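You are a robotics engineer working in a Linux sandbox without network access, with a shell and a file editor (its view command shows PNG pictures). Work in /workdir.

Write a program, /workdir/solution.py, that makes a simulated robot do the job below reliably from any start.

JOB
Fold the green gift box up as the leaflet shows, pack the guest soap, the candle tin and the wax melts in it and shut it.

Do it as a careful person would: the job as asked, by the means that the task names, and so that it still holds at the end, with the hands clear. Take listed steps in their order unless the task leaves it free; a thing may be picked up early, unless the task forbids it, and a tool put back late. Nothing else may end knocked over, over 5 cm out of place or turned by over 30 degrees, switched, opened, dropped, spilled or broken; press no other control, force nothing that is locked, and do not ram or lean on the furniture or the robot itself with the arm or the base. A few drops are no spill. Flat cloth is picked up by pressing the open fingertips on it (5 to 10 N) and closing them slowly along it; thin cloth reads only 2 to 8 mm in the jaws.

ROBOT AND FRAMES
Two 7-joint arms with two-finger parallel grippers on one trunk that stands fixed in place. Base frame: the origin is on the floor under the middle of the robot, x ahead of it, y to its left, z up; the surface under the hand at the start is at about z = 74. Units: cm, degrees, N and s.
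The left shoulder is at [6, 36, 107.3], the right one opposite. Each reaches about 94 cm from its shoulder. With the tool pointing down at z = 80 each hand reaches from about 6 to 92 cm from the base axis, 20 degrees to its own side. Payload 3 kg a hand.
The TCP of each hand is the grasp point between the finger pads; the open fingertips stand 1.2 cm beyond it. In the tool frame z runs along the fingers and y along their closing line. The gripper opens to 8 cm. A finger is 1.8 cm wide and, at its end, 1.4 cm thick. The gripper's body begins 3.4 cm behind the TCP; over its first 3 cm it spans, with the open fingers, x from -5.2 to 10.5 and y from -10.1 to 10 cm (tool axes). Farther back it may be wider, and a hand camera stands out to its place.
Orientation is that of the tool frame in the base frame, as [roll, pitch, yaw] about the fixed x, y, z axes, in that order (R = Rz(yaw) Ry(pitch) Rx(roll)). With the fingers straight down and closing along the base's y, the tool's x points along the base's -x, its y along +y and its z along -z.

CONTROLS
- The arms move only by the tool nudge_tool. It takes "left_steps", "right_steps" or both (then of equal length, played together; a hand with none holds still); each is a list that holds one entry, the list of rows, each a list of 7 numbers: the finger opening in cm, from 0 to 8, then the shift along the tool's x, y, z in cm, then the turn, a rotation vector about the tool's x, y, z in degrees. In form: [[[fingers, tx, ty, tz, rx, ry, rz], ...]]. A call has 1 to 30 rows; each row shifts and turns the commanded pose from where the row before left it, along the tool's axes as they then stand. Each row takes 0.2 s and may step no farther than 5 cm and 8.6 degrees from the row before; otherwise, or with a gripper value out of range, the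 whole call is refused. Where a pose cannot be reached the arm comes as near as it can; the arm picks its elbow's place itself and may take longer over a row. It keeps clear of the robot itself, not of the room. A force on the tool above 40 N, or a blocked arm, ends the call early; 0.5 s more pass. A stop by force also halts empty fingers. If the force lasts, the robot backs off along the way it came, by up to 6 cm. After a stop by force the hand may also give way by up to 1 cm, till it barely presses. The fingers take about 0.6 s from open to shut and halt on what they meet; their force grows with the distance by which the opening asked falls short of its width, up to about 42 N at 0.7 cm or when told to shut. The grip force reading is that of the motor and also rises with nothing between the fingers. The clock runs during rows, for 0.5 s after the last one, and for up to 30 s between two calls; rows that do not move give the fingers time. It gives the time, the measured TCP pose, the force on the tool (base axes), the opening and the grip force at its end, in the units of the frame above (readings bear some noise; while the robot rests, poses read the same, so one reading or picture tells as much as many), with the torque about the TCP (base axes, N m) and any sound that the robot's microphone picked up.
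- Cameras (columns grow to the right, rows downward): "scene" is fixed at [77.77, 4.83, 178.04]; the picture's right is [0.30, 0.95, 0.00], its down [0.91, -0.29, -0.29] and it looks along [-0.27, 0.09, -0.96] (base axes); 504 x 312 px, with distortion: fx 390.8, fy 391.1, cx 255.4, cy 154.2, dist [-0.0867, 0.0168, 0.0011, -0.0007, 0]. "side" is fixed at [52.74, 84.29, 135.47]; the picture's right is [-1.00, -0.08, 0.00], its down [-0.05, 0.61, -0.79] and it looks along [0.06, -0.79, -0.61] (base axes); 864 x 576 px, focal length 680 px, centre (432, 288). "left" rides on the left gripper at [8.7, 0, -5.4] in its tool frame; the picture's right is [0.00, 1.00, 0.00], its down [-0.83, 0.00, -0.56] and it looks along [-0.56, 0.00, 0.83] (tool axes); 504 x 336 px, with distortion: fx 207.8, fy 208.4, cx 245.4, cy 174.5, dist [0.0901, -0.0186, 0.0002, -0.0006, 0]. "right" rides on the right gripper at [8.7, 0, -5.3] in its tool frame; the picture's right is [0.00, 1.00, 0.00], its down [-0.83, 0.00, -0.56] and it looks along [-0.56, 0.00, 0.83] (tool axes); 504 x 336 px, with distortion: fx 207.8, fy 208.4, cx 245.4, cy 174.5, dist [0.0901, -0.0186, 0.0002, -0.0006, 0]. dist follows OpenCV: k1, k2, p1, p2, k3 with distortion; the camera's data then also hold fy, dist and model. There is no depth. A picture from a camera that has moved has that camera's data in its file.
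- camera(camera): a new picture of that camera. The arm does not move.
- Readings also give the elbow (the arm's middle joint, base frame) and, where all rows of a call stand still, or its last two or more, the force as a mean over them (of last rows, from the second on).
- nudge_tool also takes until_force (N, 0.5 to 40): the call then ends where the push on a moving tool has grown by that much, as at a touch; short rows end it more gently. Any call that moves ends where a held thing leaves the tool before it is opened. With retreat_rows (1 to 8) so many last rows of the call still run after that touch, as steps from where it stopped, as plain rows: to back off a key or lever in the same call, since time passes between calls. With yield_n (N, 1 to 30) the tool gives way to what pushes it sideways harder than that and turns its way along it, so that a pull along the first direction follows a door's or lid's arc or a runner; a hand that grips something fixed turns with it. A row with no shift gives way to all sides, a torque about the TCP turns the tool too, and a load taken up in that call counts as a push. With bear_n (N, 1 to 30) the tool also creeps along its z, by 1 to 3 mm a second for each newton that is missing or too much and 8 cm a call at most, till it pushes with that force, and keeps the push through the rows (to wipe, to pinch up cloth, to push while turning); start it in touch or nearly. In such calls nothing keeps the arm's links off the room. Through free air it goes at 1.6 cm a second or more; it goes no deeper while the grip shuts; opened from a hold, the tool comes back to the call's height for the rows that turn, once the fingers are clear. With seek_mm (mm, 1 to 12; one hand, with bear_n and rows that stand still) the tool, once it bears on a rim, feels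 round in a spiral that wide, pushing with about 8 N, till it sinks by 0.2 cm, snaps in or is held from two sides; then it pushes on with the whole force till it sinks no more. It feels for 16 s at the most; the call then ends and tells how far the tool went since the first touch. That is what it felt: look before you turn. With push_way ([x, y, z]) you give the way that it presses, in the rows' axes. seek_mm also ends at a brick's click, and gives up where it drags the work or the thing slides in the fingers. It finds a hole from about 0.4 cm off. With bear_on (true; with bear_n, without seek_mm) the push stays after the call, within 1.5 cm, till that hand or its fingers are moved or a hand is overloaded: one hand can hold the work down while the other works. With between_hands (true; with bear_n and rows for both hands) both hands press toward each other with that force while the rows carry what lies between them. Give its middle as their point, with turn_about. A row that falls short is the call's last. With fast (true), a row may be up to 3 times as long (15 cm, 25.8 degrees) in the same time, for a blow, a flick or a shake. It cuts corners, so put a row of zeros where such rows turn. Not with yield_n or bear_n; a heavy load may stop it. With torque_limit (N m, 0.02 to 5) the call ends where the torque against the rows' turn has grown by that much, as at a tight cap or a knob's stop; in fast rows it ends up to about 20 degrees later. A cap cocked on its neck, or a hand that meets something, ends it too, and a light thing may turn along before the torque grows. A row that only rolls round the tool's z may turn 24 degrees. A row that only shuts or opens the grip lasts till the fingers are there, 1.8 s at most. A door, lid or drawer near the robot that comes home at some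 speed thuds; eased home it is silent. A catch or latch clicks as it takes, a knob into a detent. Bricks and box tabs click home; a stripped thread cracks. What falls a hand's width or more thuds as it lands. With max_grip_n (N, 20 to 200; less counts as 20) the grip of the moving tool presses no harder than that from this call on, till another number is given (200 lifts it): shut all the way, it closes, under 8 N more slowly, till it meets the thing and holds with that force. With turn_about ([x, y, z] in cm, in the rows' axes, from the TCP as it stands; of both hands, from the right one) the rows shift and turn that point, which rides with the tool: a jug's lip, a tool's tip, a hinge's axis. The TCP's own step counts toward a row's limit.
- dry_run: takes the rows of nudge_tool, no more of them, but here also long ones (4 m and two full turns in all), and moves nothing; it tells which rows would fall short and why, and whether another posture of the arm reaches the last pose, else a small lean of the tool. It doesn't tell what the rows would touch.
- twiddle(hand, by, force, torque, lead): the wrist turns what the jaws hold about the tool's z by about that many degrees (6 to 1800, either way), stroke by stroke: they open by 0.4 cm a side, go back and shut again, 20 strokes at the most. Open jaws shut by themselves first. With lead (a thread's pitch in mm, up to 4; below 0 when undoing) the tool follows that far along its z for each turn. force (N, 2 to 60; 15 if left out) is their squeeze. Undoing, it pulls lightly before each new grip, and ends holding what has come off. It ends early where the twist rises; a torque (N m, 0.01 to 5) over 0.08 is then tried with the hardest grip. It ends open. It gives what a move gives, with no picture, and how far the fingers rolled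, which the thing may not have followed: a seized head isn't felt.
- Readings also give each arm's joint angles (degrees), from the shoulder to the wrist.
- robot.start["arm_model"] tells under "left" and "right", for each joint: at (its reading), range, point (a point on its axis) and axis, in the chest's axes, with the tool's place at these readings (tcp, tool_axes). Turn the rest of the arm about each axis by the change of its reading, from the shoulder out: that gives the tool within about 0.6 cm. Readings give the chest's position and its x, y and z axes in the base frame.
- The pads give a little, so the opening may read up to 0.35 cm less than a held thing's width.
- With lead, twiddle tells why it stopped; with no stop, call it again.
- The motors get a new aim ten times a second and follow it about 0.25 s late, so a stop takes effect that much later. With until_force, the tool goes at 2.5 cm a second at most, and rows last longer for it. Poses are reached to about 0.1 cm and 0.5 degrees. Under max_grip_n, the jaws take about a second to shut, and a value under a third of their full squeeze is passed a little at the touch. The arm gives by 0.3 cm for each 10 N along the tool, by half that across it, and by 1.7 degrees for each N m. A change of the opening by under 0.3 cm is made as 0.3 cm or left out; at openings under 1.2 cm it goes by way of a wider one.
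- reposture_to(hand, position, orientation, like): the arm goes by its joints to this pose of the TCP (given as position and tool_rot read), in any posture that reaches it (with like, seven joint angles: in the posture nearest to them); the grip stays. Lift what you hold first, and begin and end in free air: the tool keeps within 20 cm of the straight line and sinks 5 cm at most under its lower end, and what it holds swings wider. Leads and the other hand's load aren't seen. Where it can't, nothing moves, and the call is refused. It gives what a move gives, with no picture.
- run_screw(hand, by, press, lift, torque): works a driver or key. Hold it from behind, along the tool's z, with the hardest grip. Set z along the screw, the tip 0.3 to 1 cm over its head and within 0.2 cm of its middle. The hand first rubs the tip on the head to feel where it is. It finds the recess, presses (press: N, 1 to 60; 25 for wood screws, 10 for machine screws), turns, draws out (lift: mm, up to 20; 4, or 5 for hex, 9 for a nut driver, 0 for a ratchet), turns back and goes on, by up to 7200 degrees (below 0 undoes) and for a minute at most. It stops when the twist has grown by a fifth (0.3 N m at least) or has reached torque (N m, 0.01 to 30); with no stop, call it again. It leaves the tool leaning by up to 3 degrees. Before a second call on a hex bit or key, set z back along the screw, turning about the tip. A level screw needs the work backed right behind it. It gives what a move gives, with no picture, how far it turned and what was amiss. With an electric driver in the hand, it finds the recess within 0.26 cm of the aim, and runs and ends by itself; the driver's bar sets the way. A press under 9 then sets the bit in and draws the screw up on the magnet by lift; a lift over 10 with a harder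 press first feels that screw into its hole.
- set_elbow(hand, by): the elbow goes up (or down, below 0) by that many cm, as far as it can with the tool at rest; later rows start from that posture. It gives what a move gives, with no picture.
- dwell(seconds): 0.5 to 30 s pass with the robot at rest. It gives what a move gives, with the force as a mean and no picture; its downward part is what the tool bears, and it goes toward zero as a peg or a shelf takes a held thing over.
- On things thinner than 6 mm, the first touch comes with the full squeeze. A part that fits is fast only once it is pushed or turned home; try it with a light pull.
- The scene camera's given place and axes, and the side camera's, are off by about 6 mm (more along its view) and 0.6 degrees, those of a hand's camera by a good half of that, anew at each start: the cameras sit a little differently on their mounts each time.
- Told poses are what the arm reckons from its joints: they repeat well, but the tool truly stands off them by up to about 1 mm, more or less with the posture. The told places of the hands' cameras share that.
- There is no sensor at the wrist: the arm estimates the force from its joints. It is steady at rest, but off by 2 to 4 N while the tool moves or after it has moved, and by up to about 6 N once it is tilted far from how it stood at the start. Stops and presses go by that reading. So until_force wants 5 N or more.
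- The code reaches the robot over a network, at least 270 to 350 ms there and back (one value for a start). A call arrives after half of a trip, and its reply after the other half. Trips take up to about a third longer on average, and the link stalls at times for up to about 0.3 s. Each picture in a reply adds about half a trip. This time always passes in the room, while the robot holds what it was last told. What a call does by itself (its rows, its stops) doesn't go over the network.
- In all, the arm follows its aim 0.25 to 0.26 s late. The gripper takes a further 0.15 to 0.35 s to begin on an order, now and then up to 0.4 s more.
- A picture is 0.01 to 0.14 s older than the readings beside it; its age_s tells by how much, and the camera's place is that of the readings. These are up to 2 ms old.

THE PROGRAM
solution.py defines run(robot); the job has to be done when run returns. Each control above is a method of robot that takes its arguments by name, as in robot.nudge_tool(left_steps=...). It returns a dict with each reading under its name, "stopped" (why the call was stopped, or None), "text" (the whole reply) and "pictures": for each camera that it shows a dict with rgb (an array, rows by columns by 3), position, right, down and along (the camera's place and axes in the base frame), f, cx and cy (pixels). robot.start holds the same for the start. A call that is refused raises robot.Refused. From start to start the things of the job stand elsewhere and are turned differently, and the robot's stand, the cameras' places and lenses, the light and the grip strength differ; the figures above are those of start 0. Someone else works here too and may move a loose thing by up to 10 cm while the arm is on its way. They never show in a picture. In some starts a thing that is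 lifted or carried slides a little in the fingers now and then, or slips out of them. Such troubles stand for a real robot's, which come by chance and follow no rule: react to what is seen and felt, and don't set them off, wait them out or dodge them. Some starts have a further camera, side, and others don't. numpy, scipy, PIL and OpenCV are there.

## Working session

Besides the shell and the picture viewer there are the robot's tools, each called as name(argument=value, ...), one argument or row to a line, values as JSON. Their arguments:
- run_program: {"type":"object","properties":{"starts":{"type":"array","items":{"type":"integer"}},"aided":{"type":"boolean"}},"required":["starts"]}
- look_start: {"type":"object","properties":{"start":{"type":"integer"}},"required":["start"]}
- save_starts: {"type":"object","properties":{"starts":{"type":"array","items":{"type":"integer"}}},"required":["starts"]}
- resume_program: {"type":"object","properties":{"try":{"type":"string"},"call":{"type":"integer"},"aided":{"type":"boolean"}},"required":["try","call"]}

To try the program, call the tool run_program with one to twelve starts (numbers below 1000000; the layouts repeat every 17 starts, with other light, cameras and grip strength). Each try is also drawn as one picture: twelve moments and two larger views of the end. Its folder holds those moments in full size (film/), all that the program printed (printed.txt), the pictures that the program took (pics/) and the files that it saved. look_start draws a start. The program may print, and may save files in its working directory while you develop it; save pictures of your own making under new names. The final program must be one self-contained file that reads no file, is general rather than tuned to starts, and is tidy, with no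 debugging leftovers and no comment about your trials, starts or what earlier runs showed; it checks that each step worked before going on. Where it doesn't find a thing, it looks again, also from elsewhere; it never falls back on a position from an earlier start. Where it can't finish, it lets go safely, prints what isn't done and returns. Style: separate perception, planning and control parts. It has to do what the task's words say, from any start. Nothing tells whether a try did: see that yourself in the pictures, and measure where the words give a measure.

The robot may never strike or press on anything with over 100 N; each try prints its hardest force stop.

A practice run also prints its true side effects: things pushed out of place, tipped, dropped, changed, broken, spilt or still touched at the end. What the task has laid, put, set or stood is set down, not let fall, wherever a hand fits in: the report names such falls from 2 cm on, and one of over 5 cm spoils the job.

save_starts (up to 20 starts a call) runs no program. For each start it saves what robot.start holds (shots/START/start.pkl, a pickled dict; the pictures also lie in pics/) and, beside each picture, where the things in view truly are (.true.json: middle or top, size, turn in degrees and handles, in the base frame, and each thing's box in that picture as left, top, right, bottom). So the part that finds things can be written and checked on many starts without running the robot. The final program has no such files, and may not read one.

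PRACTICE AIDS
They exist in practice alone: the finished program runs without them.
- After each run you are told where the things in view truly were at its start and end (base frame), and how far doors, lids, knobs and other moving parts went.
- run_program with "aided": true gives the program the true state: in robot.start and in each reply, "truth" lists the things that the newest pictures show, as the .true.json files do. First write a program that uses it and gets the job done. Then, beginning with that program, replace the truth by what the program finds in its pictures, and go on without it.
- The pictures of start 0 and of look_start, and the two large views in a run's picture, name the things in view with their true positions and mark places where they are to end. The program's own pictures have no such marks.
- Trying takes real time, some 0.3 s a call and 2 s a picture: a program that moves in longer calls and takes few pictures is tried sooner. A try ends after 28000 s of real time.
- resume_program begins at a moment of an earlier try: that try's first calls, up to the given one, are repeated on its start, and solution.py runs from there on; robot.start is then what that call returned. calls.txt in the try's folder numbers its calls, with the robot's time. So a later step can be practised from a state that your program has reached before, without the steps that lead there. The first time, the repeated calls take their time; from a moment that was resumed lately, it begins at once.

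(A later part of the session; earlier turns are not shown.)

```bash
cd /workdir; ls; wc -l src/*; cat build.sh; cat src/6_job.py
```

```text
__pycache__
brief.sh
build.sh
dev
geo0.py
grid.py
last.sh
ortho.py
pics
runs
shots
show.sh
solution.py
src
src_bak1
start0
tabs.sh
v
  222 src/0_head.py
  302 src/1_perception.py
  191 src/3_planning.py
  204 src/4_arms.py
  495 src/5_skills.py
  295 src/6_job.py
   82 src/dev_log.py
   59 src/dev_run.py
    9 src/t1.py
 1859 total
# sh build.sh [run-number call] [extra file]: dev build, optionally with the state saved at that call
cd /workdir
cat src/0_head.py src/1_perception.py src/3_planning.py src/4_arms.py src/5_skills.py src/6_job.py src/dev_log.py > solution.py
python3 - "$@" >> solution.py <<'P'
import sys,glob,pickle
a=sys.argv[1:]
if len(a)>=2:
    s=pickle.load(open(glob.glob('runs/%s*/state%s.pkl'%(a[0],a[1]))[0],'rb'))
    s['mounts']={h:m.tolist() for h,m in s['mounts'].items()}; s['cal']=any(s['mounts']['left']); s['edge']=float(s['edge']); s['grips']={h:float(g) for h,g in s['grips'].items()}
    print('STATE=%r'%s)
else: print('STATE=None')
if len(a)%2: print(open(a[-1]).read())
P
python3 -m py_compile solution.py


# ---------------------------------------------------------------------------------------------
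# The job: looking
# ---------------------------------------------------------------------------------------------

def looking(tilt):
    """Fingers tilted toward the robot, so that the camera looks more nearly straight down."""
    return tool_axes([-sin(tilt), 0, -cos(tilt)], -U)


class Eyes:
    """Brings the cameras to where they see well and keeps the scene up to date."""

    def __init__(self, arms, scene):
        self.arms, self.scene = arms, scene
        self.mounts, self.calibrated = {hand: np.zeros(6) for hand in HANDS}, False

    def take(self, *cameras):
        return [Picture(camera, self.arms.picture(camera), self.mounts.get(camera, np.zeros(6))) for camera in cameras]

    def survey(self, first_pictures):
        """Find the blank, the table's edge and the leaflet's stand."""
        scene, cameras = self.scene, ('scene', *HANDS)
        pictures = [Picture(camera, first_pictures[camera]) for camera in cameras]
        for view in [None, (45, 20), (60, 34), (40, 34)]:
            if view:
                self.arms.stand({hand: [Frame(view[0], side * view[1], 0).pose((0, 0, 36), lengthwise(), OPEN)]
                                 for hand, side in HANDS.items()})
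                pictures = self.take(*cameras)
            box = fit_box(find_box(Box(60, 5, 0), pictures, 28, range(-180, 180, 6), 2), pictures, (2, 1, 0.6))
            if np.mean(agreement(box, pictures, 1)) > 0.3:
                scene.box = box
                scene.table_edge = scene.table_edge or find_table_edge(pictures, box)
                scene.leaflet = scene.leaflet or find_leaflet(pictures, box)
                if scene.table_edge and scene.leaflet:
                    return
        raise Unfinished('the box, the leaflet or the edge of the table cannot be seen')

    def calibrate(self):
        """Measure how the hands' cameras sit, from two views of the flat blank by each."""
        pictures = self.look()
        frame = self.facing(self.scene.box)
        self.arms.move({hand: [frame.pose((2 * side, 11 + 19 * side, 20), crosswise(hand), OPEN)]
                        for hand, side in HANDS.items()})
        pictures, mounts = pictures + self.take(*HANDS), dict(self.mounts)
        box = fit_box(self.scene.box, pictures, (2, 1, 0.5, 0.3), mounts)
        log('calibrated %.2f' % np.mean(agreement(box, pictures)), mounts)  #D
        if np.mean(agreement(box, pictures)) < 0.8:
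            raise Setback('the two views of the blank disagree')
        self.mounts, self.calibrated, self.scene.box = mounts, True, box

    @staticmethod
    def facing(box):
        """The box's frame, as far as the hands can turn with it."""
        return Frame(*box.origin[:2], np.clip(wrapped(box.yaw), -30, 30))

    def look(self, expected=None):
        """Stand back and see how the box and the items round it lie, given how the box should be."""
        scene = self.scene
        guesses = [expected, scene.box] if expected else [scene.box]
        hinges = [hinge for hinge in PANELS if hinge in guesses[0].angles and guesses[0][hinge] != scene.box[hinge]]
        u, axes = (6, looking(20)) if guesses[0].angles else (-2, looking(10))
        left = (u, 37, 27) if guesses[0]['back wall'] > 10 else (u, 22, 20)
        for shift in [(0, 0), (4, 2), (-4, -2)]:
            frame = self.facing(guesses[0]).offset(*shift)
            stand_back(self.arms, frame, {'left': frame.pose(left, axes, OPEN),
                                          'right': frame.pose((u, -12, 20), axes, OPEN)})
            pictures = self.take(*HANDS)
            box = follow_box(guesses, pictures, hinges)
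            seen(box, pictures)  #D
            if np.mean(agreement(box, pictures, 0.4 if self.calibrated else 1)) > 0.65:
                scene.move_box(box)
                self.note_items(pictures[1], ITEMS)
                return pictures
            found = find_box(box, pictures + self.take('scene'), 24, range(-60, 61, 6), 2)
            guesses = [guess.at(*found.origin[:2], found.yaw) for guess in guesses]
            hinges = [hinge for hinge in PANELS if hinge in guesses[0].angles]
        raise Unfinished('the box cannot be made out')

    def note_items(self, picture, names):
        """Take note of where a picture shows these items; forget one that it should show and doesn't."""
        items = self.scene.items
        sightings = find_items(picture, self.scene.table_edge, self.scene.box, items)
        for name in names:
            if name in sightings:
                items[name] = sightings[name]
            elif name in items and in_view(picture, name, items[name]):
                del items[name]
        seen_items(self.scene, sightings)  #D

    def glance(self, *names):
        """Look with the right hand, from where it is, at these items and at those outside the box."""
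        self.note_items(*self.take('right'), [name for name in ITEMS if name in names or not self.scene.inside(name)])

    def search_items(self):
        """Look over the right hand's side of the table until every item has been seen."""
        scene, near = self.scene, self.scene.table_edge + 17
        for x, y, axes in [(near, -22, looking(10)), (66, -26, looking(0)), (near, -36, looking(10)), (58, -12, looking(0))]:
            if len(scene.items) < len(ITEMS):
                cross_over(self.arms, Frame(x, y, 0).pose((0, 0, 0), axes, OPEN))
                self.glance()


# ---------------------------------------------------------------------------------------------
# The job: its steps
# ---------------------------------------------------------------------------------------------

Fold = namedtuple('Fold', 'what hinges least usual action')

FOLDS = [
    Fold('break the creases of the wings', both('wing'), 9, 18,
         lambda arms, box, again: scoop(arms, wings(arms, box), 24 + 2 * again)),
    Fold('stand the wings up', both('wing'), 85, 90,
         lambda arms, box, again: bend_pair(arms, wings(arms, box), 164 + 2 * again, 85)),
    Fold('break the creases of the sides', both('side'), 9, 18,
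         lambda arms, box, again: scoop(arms, sides(arms, box), 24 + 2 * again)),
    Fold('stand the sides up', both('side'), 68, 78,
         lambda arms, box, again: bend_pair(arms, sides(arms, box), 148 + 2 * again, 68)),
    Fold('turn the back ears in', both('back ear'), 72, 88,
         lambda arms, box, again: fold_ears(arms, box, 'left', 'back ear', 72)),
    Fold('turn the front ears in', both('front ear'), 72, 88,
         lambda arms, box, again: fold_ears(arms, box, 'right', 'front ear', 72)),
    Fold('break the creases of the flap and the inner wall', ['flap', 'inner wall'], 4.5, 14,
         lambda arms, box, again: scoop(arms, ends(arms, box), 24 + 2 * again)),
    Fold('crease the front wall', ['front wall'], 20, 39,
         lambda arms, box, again: raise_front(arms, box))]


class Job:
    """Does the steps in turn, and repeats each until the cameras show that it has worked."""

    def __init__(self, robot):
        self.robot, self.arms, self.scene = robot, Arms(robot), Scene()
        self.eyes = Eyes(self.arms, self.scene)
        self.shoulder = self.arms.linkage['right'].points[0]

    def do(self):
        self.prepare()
        self.fold()
        self.pack()
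        self.shut()

    def not_done(self):
        scene = self.scene
        steps = [('fold the box', scene.box and scene.box.locked and scene.box['back wall'] >= 20),
                 *(('pack the ' + name, scene.packed(name)) for name in ITEMS),
                 ('shut the box', scene.box and self.is_shut())]
        return [step for step, done in steps if not done]

    def attempt(self, action):
        """Tells whether an action ran to its end; if it didn't, the hands have let go."""
        try:
            action()
            return True
        except (Setback, self.robot.Refused) as setback:
            print('Setback: %s' % setback)
            log('SETBACK ' + str(setback)[:100])  #D
            let_go(self.arms)
            return False

    def repeat(self, what, done, action, expected=lambda: None, tries=3):
        """Act and look, until the step is done; expected gives the box as the action should leave it."""
        for again in range(tries):
            if done():
                return
            stage(self, what, again)  #D
            self.attempt(lambda: action(again))
            if not self.attempt(lambda: self.eyes.look(expected())):
                self.eyes.look(expected())
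        if not done():
            raise Unfinished('could not ' + what)

    def prepare(self):
        """Find everything, and slide the blank to where both hands can work on it."""
        scene, eyes = self.scene, self.eyes
        eyes.survey(self.robot.start['pictures'])
        self.repeat('measure how the cameras sit', lambda: eyes.calibrated, lambda _: eyes.calibrate())
        place = work_place(scene)

        def slide(_):
            self.clear(lambda: lane(scene.box, place))
            drag(self.arms, scene.box, place)

        self.repeat('bring the blank within reach',
                    lambda: scene.box.angles or place.distance(scene.box) < 2 and abs(wrapped(scene.box.yaw - place.yaw)) < 4,
                    slide, lambda: scene.box.at(*place.origin[:2], place.yaw), tries=5)

    def fold(self):
        arms, scene = self.arms, self.scene
        for fold in FOLDS:
            def action(again):
                self.clear(lambda: lane(scene.box, scene.box))
                fold.action(arms, scene.box, again)

            self.repeat(fold.what, lambda: all(scene.box[hinge] >= fold.least for hinge in fold.hinges), action,
                        lambda: scene.box.folded(dict.fromkeys(fold.hinges, fold.usual)))
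        self.repeat('lock the front wall', lambda: scene.box.locked, lambda _: lock_front(arms, scene.box),
                    lambda: scene.box.with_tabs_in() if arms.clicks >= 2 else
                    scene.box.folded(dict.fromkeys(['front wall', 'inner wall', *both('side')], 88)))
        self.repeat('crease the back wall', lambda: scene.box['back wall'] >= 20, lambda _: crease_back(arms, scene.box),
                    lambda: scene.box.folded({'back wall': 33, 'flap': 61}))

    def pack(self):
        self.repeat('pack the box', lambda: all(map(self.scene.packed, ITEMS)), lambda _: self.pack_next(), tries=12)

    def shut(self):
        self.repeat('shut the lid', self.is_shut, lambda _: shut_lid(self.arms, self.scene.box),
                    lambda: self.scene.box.folded({'back wall': 88, 'lid': 92, 'flap': 88}))

    def is_shut(self):
        box = self.scene.box
        return box['back wall'] + box['lid'] >= 174 and box['flap'] > 70

    def clear(self, ground):
        """Move aside the items that lie on some ground, which is given as a function."""
        scene = self.scene

        def park_all(_):
            self.eyes.search_items()
            for name in sorted(in_the_way(scene, ground()), key=self.room, reverse=True):
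                if name in scene.items:
                    self.park(name, ground())

        self.repeat('find the items and clear them out of the way',
                    lambda: len(scene.items) == len(ITEMS) and not in_the_way(scene, ground()), park_all, tries=5)

    def room(self, name):
        return plan_grasp(self.scene, name, self.shoulder)[1]

    def park(self, name, keep_clear):
        self.move_item(name, lambda grasp: plan_parking(self.scene, grasp, keep_clear))

    def pack_next(self):
        """Put the next item in the box, or first move it or its neighbour to where it can be taken."""
        scene = self.scene
        self.eyes.search_items()
        name = next(name for name in ITEMS if not scene.packed(name))
        if name not in scene.items:
            raise Setback('the %s is nowhere to be seen' % name)
        frame, keep_clear = scene.items[name], [Block(scene.box, 12, 16, 9)]
        beside = [other for other, at in scene.items.items()
                  if other != name and at.distance(frame) < 10 and not scene.inside(other)]
        if lean_to_reach(frame, self.shoulder):
            self.park(name, keep_clear)
        elif beside and self.room(name) < 0.4:
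            self.park(max(beside + [name], key=self.room), keep_clear)
        else:
            self.move_item(name, lambda grasp: plan_packing(scene, grasp))

    def move_item(self, name, plan_target):
        arms, scene = self.arms, self.scene
        grasp = self.close_in(name)
        target = plan_target(grasp)
        if target is None:
            raise Setback('there is no room for the %s' % name)
        route = plan_route(scene, grasp, target)
        floor, new_floor = (scene.box.floor_under(hold.spot) for hold in (grasp, target))
        pick(arms, grasp, floor)
        del scene.items[name]
        try:
            carry(arms, name, route)
            put(arms, target, new_floor)
        except Setback:
            if holds(arms, name):
                carry(arms, name, [arms.aim['right']._replace(p=np.r_[arms.aim['right'].p[:2], route[-1].p[2]])] + route[::-1])
                put(arms, grasp, floor)
            raise
        scene.items[name] = target.spot

    def close_in(self, name):
        """Come down over an item, looking at it on the way; returns the grasp for it."""
        scene = self.scene
        grasp, _ = plan_grasp(scene, name, self.shoulder)
        for last, z in zip((0, 16, 8, 8, 8), (16, 8, 8, 8, 8)):
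            hover(self.arms, grasp, z)
            self.eyes.glance(name)
            if name not in scene.items:
                raise Setback('the %s is no longer there' % name)
            before, (grasp, _) = grasp, plan_grasp(scene, name, self.shoulder, grasp.spot.yaw)
            if z == last and grasp.spot.distance(before.spot) < 1 and abs(grasp.spot.yaw - before.spot.yaw) < 16:
                hover(self.arms, grasp, z)
                return grasp
        raise Setback('the %s does not keep still' % name)


def run(robot):
    job = Job(robot)
    try:
        job.do()
        print('The box is folded, packed and shut.')
    except (Unfinished, Setback, robot.Refused) as trouble:
        print('Stopped: %s. Not done: %s.' % (trouble, ', '.join(job.not_done())))
        log('STOPPED %s' % trouble)  #D
        let_go(job.arms)
```

```bash
cd /workdir; cat src/0_head.py src/5_skills.py
```

```text
"""Fold the green gift box, pack the soap, the tin and the wax melts in it and shut it.

Lengths are in cm, angles in degrees, forces in N. The box's frame has its origin on the table under
the middle of the floor panel, u across the blank (away from the robot), v toward the lid, z up.
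"""
import math
import re
from collections import namedtuple
from contextlib import suppress

import cv2
import numpy as np
from scipy import ndimage
from scipy.optimize import least_squares
from scipy.spatial.transform import Rotation

# ---------------------------------------------------------------------------------------------
# Geometry
# ---------------------------------------------------------------------------------------------

U, V, UP = np.eye(3)
DOWN = -UP
HANDS = {'left': 1, 'right': -1}  # the side of the box, along v, on which each hand works
TIP = 1.2                         # fingertips beyond the TCP
HALF_FINGER = 0.9                 # half a finger's width
FINGER = 1.35                     # a fingertip's thickness
OPEN = 8.0
WRIST_RANGE = (-65, 195)          # of the right hand; the left one's is its mirror image
TABLE = 74.0

Pose = namedtuple('Pose', 'p R grip')


def sin(deg):
    return math.sin(math.radians(deg))


def cos(deg):
    return math.cos(math.radians(deg))


def wrapped(angle, period=360):
    return (angle + period / 2) % period - period / 2


def unit(v):
    v = np.asarray(v, float)
    return v / np.linalg.norm(v, axis=-1, keepdims=True)


def turn(axis, deg):
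    return cv2.Rodrigues(unit(axis) * math.radians(deg))[0]


def tool_axes(z, x):
    """Orientation with the fingers along z and the camera toward x."""
    z = unit(z)
    x = unit(np.asarray(x, float) - z * np.dot(x, z))
    return np.stack([x, np.cross(z, x), z], axis=1)


def lengthwise(lean=0.0):
    """Jaws closing along v, camera toward the robot, fingers leaning toward +v."""
    return tool_axes([0, sin(lean), -cos(lean)], -U)


def crosswise(hand, lean=0.0):
    """Jaws closing along u, wrist and camera leaning out to the hand's own side."""
    side = HANDS[hand]
    return tool_axes([0, -side * sin(lean), -cos(lean)], side * V)


def wrist_angle(hand, R):
    """How far the hand is turned about the vertical, within the range of its wrist."""
    middle = -HANDS[hand] * np.mean(WRIST_RANGE)
    return middle + wrapped(math.degrees(math.atan2(-R[1, 0], -R[0, 0])) - middle)


def shifted(pose, by):
    return pose._replace(p=pose.p + by)


class Frame:
    """A level frame on the table."""

    def __init__(self, x, y, yaw):
        self.origin = np.array([x, y, TABLE], float)
        self.yaw = float(yaw)
        self.R = turn(UP, yaw)

    def point(self, local):
        return self.origin + np.asarray(local, float) @ self.R.T

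    def way(self, local):
        return np.asarray(local, float) @ self.R.T

    def local(self, point):
        return (np.asarray(point, float) - self.origin) @ self.R

    def offset(self, u, v, yaw=0.0):
        return Frame(*self.point((u, v, 0))[:2], self.yaw + yaw)

    def distance(self, other):
        return np.linalg.norm(other.origin - self.origin)

    def pose(self, at, axes, grip, tool_point=(0, 0, TIP)):
        """The pose that puts a point of the tool at a point of this frame."""
        R = self.R @ axes
        return Pose(self.point(at) - R @ np.asarray(tool_point, float), R, grip)


# ---------------------------------------------------------------------------------------------
# The things of the job
# ---------------------------------------------------------------------------------------------

CARD = 0.3
SIDE_HINGE, END_HINGE, WALL = 8.15, 8.65, 5.0
EAR_HINGE = 8.33
LID, FLAP = 16.31, 4.14
FLAP_HINGE = END_HINGE + WALL + LID
WING_HINGE, WING, WING_MIDDLE = 7.71, 4.19, 23.3

Panel = namedtuple('Panel', 'parent hinge outward corners')


def blank_panels():
    """The convex panels of the flat blank, parents first, each with the hinge that it turns on."""

    def strip(inner, half_inner, outer, half_outer):
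        return [(-half_inner, inner), (half_inner, inner), (half_outer, outer), (-half_outer, outer)]

    panels = {
        'floor': (None, (0, 0), V, strip(-END_HINGE, SIDE_HINGE, END_HINGE, SIDE_HINGE)),
        'front wall': ('floor', (0, -END_HINGE), -V, strip(-END_HINGE, SIDE_HINGE, -13.65, SIDE_HINGE)),
        'wall top': ('front wall', (0, -13.65), -V, strip(-13.65, 7.85, -14.31, 7.85)),
        'inner wall': ('wall top', (0, -14.31), -V, strip(-14.31, 7.85, -19.25, 7.6)),
        'back wall': ('floor', (0, END_HINGE), V, strip(END_HINGE, SIDE_HINGE, 13.65, SIDE_HINGE)),
        'lid': ('back wall', (0, 13.65), V, strip(13.65, WING_HINGE, FLAP_HINGE, WING_HINGE)),
        'flap': ('lid', (0, FLAP_HINGE), V, strip(FLAP_HINGE, 7.15, FLAP_HINGE + FLAP, 6.0))}
    for name, side in SIDES.items():
        def mirrored(*corners):
            return [(side * u, v) for u, v in corners]
        panels[name + ' side'] = ('floor', (side * SIDE_HINGE, 0), side * U, mirrored(
            (SIDE_HINGE, -EAR_HINGE), (13.15, -EAR_HINGE), (13.15, EAR_HINGE), (SIDE_HINGE, EAR_HINGE)))
        for ear, tip in ((' front ear', -14.25), (' back ear', 14.0)):
            end = np.sign(tip)
            panels[name + ear] = (name + ' side', (0, end * EAR_HINGE), end * V, mirrored(
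                (8.45, end * EAR_HINGE), (13.0, end * EAR_HINGE), (13.0, tip - 2 * end), (12.0, tip), (8.45, tip)))
        panels[name + ' wing'] = ('lid', (side * WING_HINGE, 0), side * U, mirrored(
            (WING_HINGE, 14.3), (9.3, 14.9), (10.8, 16.5), (11.9, 19.0), (11.9, 27.7), (WING_HINGE, 29.3)))
    return {name: Panel(parent, np.r_[hinge, 0.0], outward, np.c_[corners, np.zeros(len(corners))])
            for name, (parent, hinge, outward, corners) in panels.items()}


SIDES = {'far': 1, 'near': -1}
PANELS = blank_panels()


def both(panel):
    return [side + ' ' + panel for side in SIDES]


LOCKED_BY_TABS = ['front wall', 'inner wall', *both('side'), *both('front ear')]


class Box(Frame):
    """Where the box lies, and the angle of each hinge that has been creased (0 flat, 90 square)."""

    def __init__(self, x, y, yaw, angles=(), locked=False):
        super().__init__(x, y, yaw)
        self.angles, self.locked = dict(angles), locked

    def __getitem__(self, hinge):
        hinge = 'inner wall' if hinge == 'wall top' else hinge  # the two creases of the roll-over move alike
        return 89.5 if self.locked and hinge in LOCKED_BY_TABS else self.angles.get(hinge, 0.0)

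    def folded(self, angles):
        return Box(*self.origin[:2], self.yaw, {**self.angles, **angles}, self.locked)

    def at(self, x, y, yaw):
        return Box(x, y, yaw, self.angles, self.locked)

    def with_tabs_in(self):
        free = {hinge: angle for hinge, angle in self.angles.items() if hinge not in LOCKED_BY_TABS}
        return Box(*self.origin[:2], self.yaw, free, True)

    def surrounds(self, frame):
        return self.locked and abs(self.local(frame.origin)).max() < SIDE_HINGE

    def floor_under(self, frame):
        return CARD * self.surrounds(frame)

    def placements(self):
        """For each panel, the turn and the shift from the flat blank into the base frame."""
        placed = {None: (self.R, self.origin + CARD / 2 * UP)}
        for name, panel in PANELS.items():
            R, t = placed[panel.parent]
            fold = turn(np.cross(panel.outward, UP), self[name])
            placed[name] = (R @ fold, t + R @ (panel.hinge - fold @ panel.hinge))
        return [placed[name] for name in PANELS]


GOAL = 6.8  # half the square within the box that the wings and the flap leave free

Kind = namedtuple('Kind', 'length width height round red contrast')  # contrast: of its rim, in warmth
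ITEMS = {'guest soap': Kind(7.0, 4.6, 2.2, False, False, 0.05),
         'candle tin': Kind(5.2, 5.2, 2.2, True, False, 0.12),
         'wax melts': Kind(5.6, 3.8, 2.0, False, True, 0.3)}

LEAFLET_WIDTH, LEAFLET_DEPTH, LEAFLET_HEIGHT, LEAFLET_LEAN = 42.0, 19.3, 26.5, 27.0

RING = np.array([(cos(angle), sin(angle), 0) for angle in np.arange(5.625, 360, 11.25)])


def rim_of(kind, margin=0.0):
    """Points round an item's foot, in its own frame."""
    ring = RING if kind.round else RING / abs(RING).max(axis=1, keepdims=True)
    return ring * [kind.length / 2 + margin, kind.width / 2 + margin, 0]


def rim_normals(kind):
    return RING if kind.round else np.sign(RING) * (abs(RING) == abs(RING).max(axis=1, keepdims=True))


# ---------------------------------------------------------------------------------------------
# Control: folding
# ---------------------------------------------------------------------------------------------

class Flap:
    """A panel on the rim of the blank, with the hand that folds it by its outer finger."""

    def __init__(self, arms, box, name, hand, hinge, outward, camera, width, lean=0.0, gain=1.0, binding=20):
        self.arms, self.hand, self.width, self.lean, self.gain = arms, hand, width, lean, gain
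        self.angle, self.standing = box[name], box[name] > 40
        self.binding = binding  # N cm that the crease resists with when it is folded right over
        self.hinge = box.point([*hinge, 0])
        self.outward, self.camera = box.way(outward), box.way(camera)
        self.outer = np.sign(np.cross(DOWN, self.camera) @ self.outward)
        self.corner = HALF_FINGER if lean else 0.0
        self.straddle = width + 1.2

    def pad(self, grip):
        """The lower edge of the outer finger's pad, in the tool frame."""
        return np.array([self.corner, self.outer * grip / 2, TIP])

    def pose(self, out, up, roll=0.0, grip=OPEN, inward=0.0, down=0.0, hold=0.0):
        """The aim for the pad's edge, measured from the hinge, as it pushes inward and down and
        the inner finger holds the blank down."""
        R = turn(np.cross(self.outward, UP), roll) @ tool_axes(
            DOWN * cos(self.lean) - self.camera * sin(self.lean), self.camera)
        pad = self.pad(grip)
        inner = [self.corner, -self.outer * (grip / 2 + 1.15), TIP]
        finger_give = inward / 60 if grip < OPEN else 0.0
        at = self.hinge + self.outward * (out - finger_give) + UP * up
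        loads = [(pad, self.outward * inward + UP * down), (inner, UP * hold)]
        return self.arms.loaded(self.hand, Pose(at - R @ pad, R, grip), loads)

    def thrust(self, angle):
        """The force that the hand bears along the panel."""
        angle *= self.gain
        return self.arms.force(self.hand) @ (self.outward * cos(angle) + UP * sin(angle))

    def scooped(self, angle, thrust):
        """The pad wedged against the panel's cut edge, carrying it up by friction."""
        angle *= self.gain
        slant = angle - math.degrees(math.asin(min(1.9 * angle, 25) / self.width / thrust))
        up = 0.18 + self.width * sin(angle) - CARD / 2 * cos(angle)
        roll = math.degrees(math.asin((up - 0.33) / 9.15))
        out = self.width * cos(angle) + CARD / 2 * sin(angle)
        return self.pose(out, up, roll, OPEN, thrust * cos(slant), thrust * sin(slant), 5)

    def bent(self, angle, pushing=True, clear=0.0):
        """The pad pushing the panel, once it stands off the table, to an angle."""
        moment = np.interp(angle, [20, 60, 138, 143], [24, 18, 18, self.binding]) if pushing else 0.0
        if angle <= 90:
            out = self.width * cos(angle) + CARD / 2 * sin(angle) + clear
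            up = CARD / 2 + self.width * sin(angle) - CARD / 2 * cos(angle) - 0.9
            roll = np.interp(angle, [25, 70], [-3, 0])
            return self.pose(out, up, roll, self.straddle, moment / self.width / sin(angle), 2 * pushing)
        reach = self.width - 0.9
        out = reach * cos(angle) + CARD / 2 * sin(angle)
        up = CARD / 2 + reach * sin(angle) - CARD / 2 * cos(angle)
        return self.pose(out, up, 0, self.straddle, moment / reach * sin(angle), -moment / reach * cos(angle))

    def start(self):
        """The angle at which the pad takes the panel up for bending."""
        return min(self.angle, 85) if self.standing else 18


def facing_flaps(arms, box, panel, hinge, width, middle, binding, elbow_out):
    """Two panels across the blank from each other, with a hand brought over each."""
    flaps = [Flap(arms, box, name, hand, (side * hinge, middle + 2.3 * side), side * U, side * V, width, 24, 1, binding)
             for name, (hand, side) in zip(both(panel), HANDS.items())]
    arms.move({hand: [arms.aim[hand]._replace(R=box.R @ crosswise(hand, 24))] for hand in HANDS})
    arms.stand({hand: [box.pose((8 * side, middle + 7 * side, 15), crosswise(hand, 24), OPEN)]
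                for hand, side in HANDS.items()}, elbow_out)
    return flaps


def wings(arms, box):
    return facing_flaps(arms, box, 'wing', WING_HINGE, WING, WING_MIDDLE, 20, False)


def sides(arms, box):
    return facing_flaps(arms, box, 'side', SIDE_HINGE, WALL, -2, 55, True)


def lid_flap(arms, box):
    return Flap(arms, box, 'flap', 'left', (0, FLAP_HINGE), V, -U, FLAP)


def ends(arms, box):
    return [lid_flap(arms, box), Flap(arms, box, 'inner wall', 'right', (0, -14.1), -V, -U, 5.0, gain=1.2)]


def scoop(arms, flaps, thrust):
    """Break the creases of two opposite panels that lie flat, by squeezing their cut edges."""

    def together(way, **options):
        arms.move({flap.hand: way(flap) for flap in flaps}, **options)

    together(lambda f: [f.pose(f.width + 0.85, 9, -4), f.pose(f.width + 0.85, 3, -4)])
    arms.settle()
    together(lambda f: [f.pose(f.width + 0.85, 0.8, -4)], step=1)
    together(lambda f: [f.pose(f.width + 0.85, -0.1, -4, down=3)], step=0.3)
    for flap in flaps:
        flap.hinge[2] += np.clip(arms.where(flap.hand, flap.pad(OPEN))[2] - 0.05 - flap.hinge[2], -0.2, 0.3)
    log('table', [f.hinge[2] for f in flaps])  #D
    together(lambda f: [f.pose(f.width + 0.85, 0.03, -4, down=4), f.pose(f.width, 0.03, -4, down=4),
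                    f.pose(f.width, 0.03, -4, inward=8, down=4)], step=0.3)
    together(lambda f: [f.pose(f.width, 0.03, -1.7, OPEN, 8, 3, 3), f.pose(f.width, 0.03, -1.7, OPEN, thrust, 2, 6)],
         step=0.3, swing=1)
    asked = thrust + np.clip(thrust - np.mean([f.thrust(0) for f in flaps]), -4, 8)
    together(lambda f: [f.pose(f.width, 0.03, -1.7, OPEN, asked, 2, 6)])
    log('squeezed %.1f' % asked)  #D
    for angle in range(6, 43, 6):
        together(lambda f: [f.scooped(angle - 3, asked), f.scooped(angle, asked)])
        felt = np.mean([f.thrust(angle) for f in flaps])
        log('scoop %d %.1f %.1f' % (angle, asked, felt))  #D
        asked = np.clip(asked + 0.5 * (thrust - felt - angle / 30), thrust - 8, thrust + 9)
    together(lambda f: [f.pose(f.width + 0.85, f.width * sin(42 * f.gain), 12), f.pose(f.width + 0.85, 8)], step=0.8)
    log('scooped')  #D


def straddle(arms, flaps):
    """Put each hand's outer finger against the cut edge of its panel, scooped or standing."""

    def above(flap):
        out, up = (flap.width * cos(flap.start()) + 2.5, 6) if flap.standing else (flap.width + 1, 3)
< truncated lines 350-378 >
...arms.move({f.hand: [f.pose(3, f.width - 1.5, 0, f.straddle), f.pose(3, 10, 0, f.straddle)] for f in flaps}, step=1)
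    log('released')  #D


def hold_down(arms, box, hand, v, force):
    """Pin the blank to the table with the open fingers."""
    arms.reach({hand: [box.pose((0, v, z), lengthwise(), OPEN) for z in (10, 2.3)]})
    if not arms.touch(hand, 3):
        raise Setback('the %s hand did not meet the blank' % hand)
    arms.bear(hand, force, keep=True)


def fold_ear(arms, box, hand, side):
    """Swing an ear round into the box and squeeze it against its side wall."""
    end, wide = HANDS[hand], 6.5

    def pad(inward, beyond, grip=wide, z=3.5):
        at = (side * (SIDE_HINGE - inward + grip / 2), end * (EAR_HINGE + beyond), z + 0.34)
        return box.pose(at, crosswise(hand, 22), grip, (-HALF_FINGER, 0, TIP))

    def swung(angle, reach=4.4):
        lag = np.interp(angle, [60, 110], [1.3, 0])
        return pad(reach * sin(angle) - CARD / 2 * cos(angle) - lag, reach * cos(angle) + CARD / 2 * sin(angle))

    arms.reach({hand: [pad(-4.6, 4.2, z=7.3), pad(-4.6, 4.2, z=6.2)]})
    arms.move({hand: [pad(-4.6, 4.2)] + [swung(a) for a in range(10, 121, 10)] + [pad(3.3, -4)]}, step=1)
    arms.move({hand: [pad(1.05, -4, 1.2)] * 4}, step=0.4)
    log('ear squeezed')  #D
    arms.move({hand: [pad(3.6, -4)] * 3 + [swung(a) for a in (120, 100, 80, 65)]}, step=1)
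    arms.lift(6, hand)


def fold_ears(arms, box, hand, ear, enough):
    """Turn a pair of ears in with one hand while the other pins the blank."""
    other, v = ('right', -11) if hand == 'left' else ('left', 12.5)
    arms.stand({hand: [box.pose((0, 18 * HANDS[hand], 16), crosswise(hand, 10), OPEN)]})
    hold_down(arms, box, other, v, 15)
    for name in ('near', 'far'):
        if box[name + ' ' + ear] < enough:
            fold_ear(arms, box, hand, SIDES[name])


def raise_front(arms, box):
    """With the floor pinned, lift the front panels by their scooped end to crease the front wall."""

    def outer_pad(v, z, lean):
        return box.pose((0, v, z), lengthwise(lean), 6.0, (0, -3, TIP))

    hold_down(arms, box, 'left', 9, 20)
    arms.reach({'right': [outer_pad(-20, 9, 14), outer_pad(-20, 2.5, 14)]})
    arms.move({'right': [outer_pad(*w) for w in (
        (-20, 0.6, 14), (-18.3, 0.6, 14), (-17.3, 1.4, 18), (-16, 2.8, 22), (-14.5, 4.3, 22),
        (-13, 5.5, 22), (-11, 6.8, 22), (-8.7, 7.5, 22))]}, step=0.5)
    log('front up')  #D
    arms.move({'right': [outer_pad(-15, 7.5, 22), outer_pad(-18, 12, 12)]}, step=1)


def press_back_ears(arms, box):
    """Pin the box by the tops of its back ears, which also draws both sides upright."""

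    def tips(z, grip):
        return box.pose((0, 8.6, z), crosswise('left', 12), grip)

    arms.stand({'left': [box.pose((0, 14, 18), crosswise('left'), OPEN)]})
    arms.reach({'left': [tips(11, OPEN), tips(6.8, OPEN)]})
    arms.move({'left': [tips(5.5, OPEN), tips(5.2, 7.5), tips(4.9, 7.0)]}, step=0.3)
    for grip in (7.0, 6.2, 5.4):
        arms.bear('left', 15, grip, keep=True)
        log('ears pressed')  #D


def front_jaws(box, z, grip, v=-8.3):
    """The right hand's jaws astride the finished front wall."""
    return box.pose((0, v, z), lengthwise(), grip)


def roll_front(arms, box):
    """Push the front wall up and roll the inner wall over the ears and down behind it."""

    def inner_pad(v, z, lean, grip=5.3):
        return box.pose((0, v, z), lengthwise(lean), grip, (0, grip / 2, TIP))

    arms.reach({'right': [inner_pad(-17, 12, 12), inner_pad(-17.5, 7.2, 12)]})
    arms.move({'right': [inner_pad(v, z, 12) for v, z in ((-10, 7.5), (-8, 7.6), (-6.6, 7.2), (-6.2, 6.3))]}, step=0.6)
    log('over')  #D
    way = ((-6.5, 5.7, 12, 4.6), (-6.6, 5, 12, 3.6), (-6.6, 4.3, 6, 2.5), (-6.3, 3.9, 0, 2.7), (-5.4, 3, 0, 3.5),
           (-5.6, 1.8, 0, 3.3), (-6.4, 1.4, 0, 2.4), (-7.2, 1.4, 0, 1.6))
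    for place in way:
        arms.move({'right': [inner_pad(*place)] * 2}, step=0.4)
        log(str(place))  #D


def click_tabs(arms, box):
    """Shut the jaws on the front wall, which brings its tabs over their slots; then bear on it with
    the palm while the jaws slacken and only guide it."""
    level = box.local(arms.where('right'))[1]
    arms.move({'right': [front_jaws(box, 1.5, 1.6, level)] + [front_jaws(box, 1.5, 0.0, level)] * 4}, step=0.4)
    log('centred')  #D
    for force in (16, 20, 26, 30):
        for push, grip in ((5, 1.25), (5, 0.0), (force, 0.0), (force, 1.25)):
            arms.bear('right', push, grip)
            log('tabs %d %.1f' % (push, grip))  #D
        if arms.clicks >= 2:
            arms.bear('right', 22, 1.6)
            log('seated')  #D
            break
    arms.grip('right', 3)


def pinch_front(arms, box):
    """Hold the box by its front wall."""
    arms.reach({'right': [front_jaws(box, 12, 3.5), front_jaws(box, 6.5, 3.5)]})
    arms.move({'right': [front_jaws(box, 1.3, 3.5)] + [front_jaws(box, 1.3, 0.0)] * 4}, step=1)
    log('front pinched')  #D


def lock_front(arms, box):
    """Stand the front wall up, roll it over the ears and click its two tabs home."""
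    press_back_ears(arms, box)
    roll_front(arms, box)
    arms.lift(8, 'left')
    click_tabs(arms, box)


def crease_flap(arms, box, angle):
    flap = lid_flap(arms, box)
    straddle(arms, [flap])
    bend(arms, flap, angle)
    arms.move({'left': [flap.pose(3.4, 2.4, 0, flap.straddle)]}, step=1)
    log('flap creased')  #D


def lift_lid(arms, box, fold):
    """Lift the lid by its flap, which rests at the angle fold, to crease the back wall."""

    def jaws(rise, grip, beyond=0.0):
        def way(angle):
            return np.array([0, cos(angle), sin(angle)])
        at = END_HINGE * V + CARD / 2 * UP + (WALL + LID) * way(rise) + (2.2 + beyond) * way(rise + fold)
        return box.pose(at, lengthwise(rise + fold - 90), grip)

    arms.reach({'left': [jaws(0, 4.0, 4), jaws(0, 4.0)]}, step=1)
    arms.grip('left', 0.0)
    log('flap pinched')  #D
    arms.move({'left': [jaws(rise, 0.0) for rise in range(4, 61, 4)]}, step=1.5)
    log('lifted')  #D
    arms.move({'left': [jaws(rise, 0.0) for rise in range(56, 23, -4)]}, step=1.5)
    arms.move({'left': [jaws(24, 4.0)] * 3 + [jaws(24, 4.0, 7)]})
    log('lid let go')  #D


def behind_lid(box, v, z):
    return box.pose((0, v, z), crosswise('left', 32), OPEN, (-HALF_FINGER, 0, TIP))


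def pushing_lid(box, rise):
    """The left fingertips behind the lid while it rises with the back wall."""
    reach = np.interp(rise, [30, 90], [20, 17.5])
    return behind_lid(box, END_HINGE + reach * cos(rise), CARD / 2 + reach * sin(rise))


def raise_back(arms, box):
    """Push the lid from behind until the back wall stands, and let it spring back."""
    arms.reach({'left': [behind_lid(box, 37, 20), behind_lid(box, 37, 5)]})
    arms.move({'left': [behind_lid(box, 28.5, 3.4)]}, step=1)
    arms.move({'left': [pushing_lid(box, rise) for rise in range(10, 101, 5)]}, step=1.5)
    log('back up')  #D
    arms.move({'left': [pushing_lid(box, rise) for rise in range(95, 29, -5)]}, step=2)
    log('back let go')  #D


def crease_back(arms, box):
    """Crease the lid's flap, lift the lid by it and crease the back wall; the front wall is held."""
    pinch_front(arms, box)
    fold = box['flap']
    if fold < 45:
        crease_flap(arms, box, 120)
        fold = 62
    if box['back wall'] < 4:
        lift_lid(arms, box, fold)
    raise_back(arms, box)
    arms.move({'left': [behind_lid(box, 36, 12)]})
    arms.grip('right', 4)


def on_lid(angle, reach, off=0.0):
    """A point on the outside of the lid, which stands at an angle to the upright back wall."""
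    off += CARD / 2
    return np.array([0, END_HINGE - reach * sin(angle) + off * cos(angle),
                     CARD / 2 + WALL + reach * cos(angle) + off * sin(angle)])


def cradle(box, angle, twist=90):
    """One left fingertip on the lid; as the lid comes down, the other backs up the back wall."""
    span, at = 7.1, on_lid(angle, 6.5 + 2.5 * cos(twist))
    lean = min(32, math.degrees(math.acos((END_HINGE + CARD / 2 - at[1]) / span)))
    at += (on_lid(angle, 0, FINGER * sin(twist)) - on_lid(angle, 0)) * max(0, sin(90 - angle - lean))
    return box.pose(at - U * span / 2 * cos(twist), crosswise('left', lean) @ turn(UP, -twist), span,
                    (-HALF_FINGER * cos(twist), -span / 2, TIP))


def shut_lid(arms, box):
    """Swing the lid over with the left hand; the right holds the box, then tucks the flap in."""

    def front(v, z, edge):
        return box.pose((0, v, z), crosswise('right', 38), OPEN, (edge * HALF_FINGER, 0, TIP))

    def both_fingers(angle, reach):
        return box.pose(on_lid(angle, reach), crosswise('left', 32), 7.1, (-HALF_FINGER, 0, TIP))

    arms.stand({'left': [behind_lid(box, 37, 27)], 'right': [front(-14, 15, 1)]})
    arms.reach({'left': [behind_lid(box, 37, 9), behind_lid(box, 28, 7)], 'right': [front(-8.5, 8, 1)]})
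    arms.move({'right': [front(-8.5, 6.3, 1)]}, step=0.7)
    if not arms.touch('right', 1.8):
        raise Setback('the right hand did not meet the front wall')
    arms.bear('right', 16, keep=True)
    arms.move({'left': [pushing_lid(box, rise) for rise in range(30, 91, 5)]}, step=1.5)
    arms.move({'left': [both_fingers(angle, np.interp(angle, [20, 42], [12, 9])) for angle in range(6, 43, 4)]}, step=1)
    log('lid 42')  #D
    arms.move({'left': [cradle(box, 42, twist) for twist in range(6, 91, 6)]}, step=1)
    log('pivoted')  #D
    arms.reach({'right': [front(-8.8, 6.2, 1), front(-14.5, 8.2, -1), front(-14.5, 10.2, -1)]}, step=0.7)
    log('hold off')  #D
    arms.move({'left': [cradle(box, angle) for angle in range(45, 73, 3)]}, step=0.4)
    log('lid 72')  #D
    for v, z in ((-11.5, 10.2), (-10.2, 9.4), (-9.3, 7.9), (-8.2, 7.4), (-7.2, 6.9)):
        arms.move({'right': [front(v, z, -1)]}, step=0.4)
        log('tuck')  #D
    arms.move({'left': [cradle(box, 79)], 'right': [front(-7.45, 6.8, -1)]}, step=0.15)
    log('lid 79')  #D
    arms.move({'right': [front(-12, 7.5, -1)]}, step=1)
    log('off')  #D
    arms.move({'left': [cradle(box, 85)]}, step=0.2, until_force=18)
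    log('lid 85')  #D
    arms.move({'right': [front(-12, 10, 1), front(-6.5, 10, 1), front(-6.5, 8.3, 1)]}, step=1.5)
    arms.move({'right': [front(-6.5, 5.6, 1)]}, step=0.25, until_force=12)
    log('lid 90')  #D
    arms.move({'left': [shifted(arms.aim['left'], box.way(way)) for way in (0.6 * V + UP, 2 * V + 8 * UP)]}, step=1)
    arms.move({'right': [front(-6.5, 5.15, 1)] * 2}, step=0.2, until_force=20)
    log('pressed')  #D
    arms.lift(3, 'right')


# ---------------------------------------------------------------------------------------------
# Control: carrying
# ---------------------------------------------------------------------------------------------

def cross_over(arms, pose):
    """Take the right hand up, and over everything on the table, to above a pose."""
    for start in (arms.aim['right'], pose):
        rise = TABLE + OVER_ALL + TIP - start.p[2]
        if start is pose or rise > 3:
            arms.swing('right', shifted(start, rise * UP))


def drag(arms, box, goal):
    """Slide the flat blank along the table with the left fingertips."""
    aside = Frame(goal.origin[0], min(goal.origin[1], box.origin[1]) - 28, 0)
    cross_over(arms, aside.pose((0, 0, 0), lengthwise(), OPEN))
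    hold_down(arms, box, 'left', 6, 16)
    start, slip = arms.aim['left'], 1.1
    shift = slip * (goal.point(6 * V) - box.point(6 * V))
    twist = np.clip(slip * wrapped(goal.yaw - box.yaw), -50, 50)
    arms.move({'left': [Pose(start.p + shift, turn(UP, twist) @ start.R, OPEN)]}, step=1.5, swing=3, bear_n=16)


def hover(arms, grasp, z):
    """Bring the open right hand over an item, from above everything else if it has far to go."""
    aim, goal = arms.aim['right'], grasp.pose(z, grasp.opening)
    if np.linalg.norm((goal.p - aim.p)[:2]) > 5 or abs(wrist_angle('right', goal.R) - wrist_angle('right', aim.R)) > 20:
        cross_over(arms, goal)
    arms.reach({'right': [goal]}, step=3)


def holds(arms, name):
    return arms.aim['right'].grip == 0 and abs(arms.width('right') - ITEMS[name].width) < 0.6


def pick(arms, grasp, floor):
    """Come down round an item and grip it gently."""
    z = floor + GRASP_HEIGHT
    if arms.move({'right': [grasp.pose(z, grasp.opening)]}, step=0.5, until_force=8):
        raise Setback('the fingers came down on something')
    arms.move({'right': [grasp.pose(z)] * 7}, max_grip_n=20)
    log('gripped')  #D
    if not holds(arms, grasp.name):
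        raise Setback('the %s is not squarely in the jaws' % grasp.name)


def carry(arms, name, route):
    arms.move({'right': route[:1]}, step=1)
    arms.reach({'right': route[1:]}, step=2, swing=6)
    log('carried')  #D
    if not holds(arms, name):
        raise Setback('the %s slipped out of the jaws' % name)


def put(arms, grasp, floor):
    """Lower the held item until it stands, and let it go."""
    z = floor + GRASP_HEIGHT
    arms.move({'right': [grasp.pose(z - 0.4)]}, step=0.3, until_force=6)
    log('down')  #D
    if arms.where('right')[2] > TABLE + z + 1.2:
        raise Setback('the %s came down on something' % grasp.name)
    opening = ITEMS[grasp.name].width + 0.9
    arms.grip('right', opening)
    arms.move({'right': [grasp.pose(OVER_WALLS + 1, opening)]}, step=1.5, max_grip_n=200)


# ---------------------------------------------------------------------------------------------
# Control: standing back
# ---------------------------------------------------------------------------------------------

def let_go(arms):
    """Set down whatever item is held, open the jaws a little and draw the fingers straight back."""
    if arms.aim['right'].grip == 0 and arms.width('right') > 3:
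        with suppress(Setback):
            arms.touch('right', max(0.3, arms.where('right')[2] - TABLE - 0.5))
    for hand in HANDS:
        with suppress(Setback):
            if arms.aim[hand].grip < 2.5:
                arms.grip(hand, min(OPEN, max(arms.width(hand) + 1, 3)), max_grip_n=200)
    for hand in reversed(HANDS):
        with suppress(Setback):
            if arms.where(hand)[2] < TABLE + 12:
                arms.move({hand: [shifted(arms.aim[hand], -5 * arms.aim[hand].R[:, 2])]}, step=1.5)


def stand_back(arms, frame, views):
    """Draw the hands up and apart along a frame's v, and then to their places for looking."""
    if frame.local(arms.where('right'))[1] < -24:
        cross_over(arms, views['right'])
    ways = {}
    for hand, view in views.items():
        aim, side = arms.aim[hand], HANDS[hand]
        _, out, up = frame.local(view.p) - frame.local(aim.p)
        ways[hand] = [shifted(aim, frame.way((0, side * np.clip(side * by, 0, 9), max(0, up)))) for by in (0, out)]
    arms.move(ways)
    arms.swing('right', views['right'])
    arms.stand({hand: [view] for hand, view in views.items()})
```

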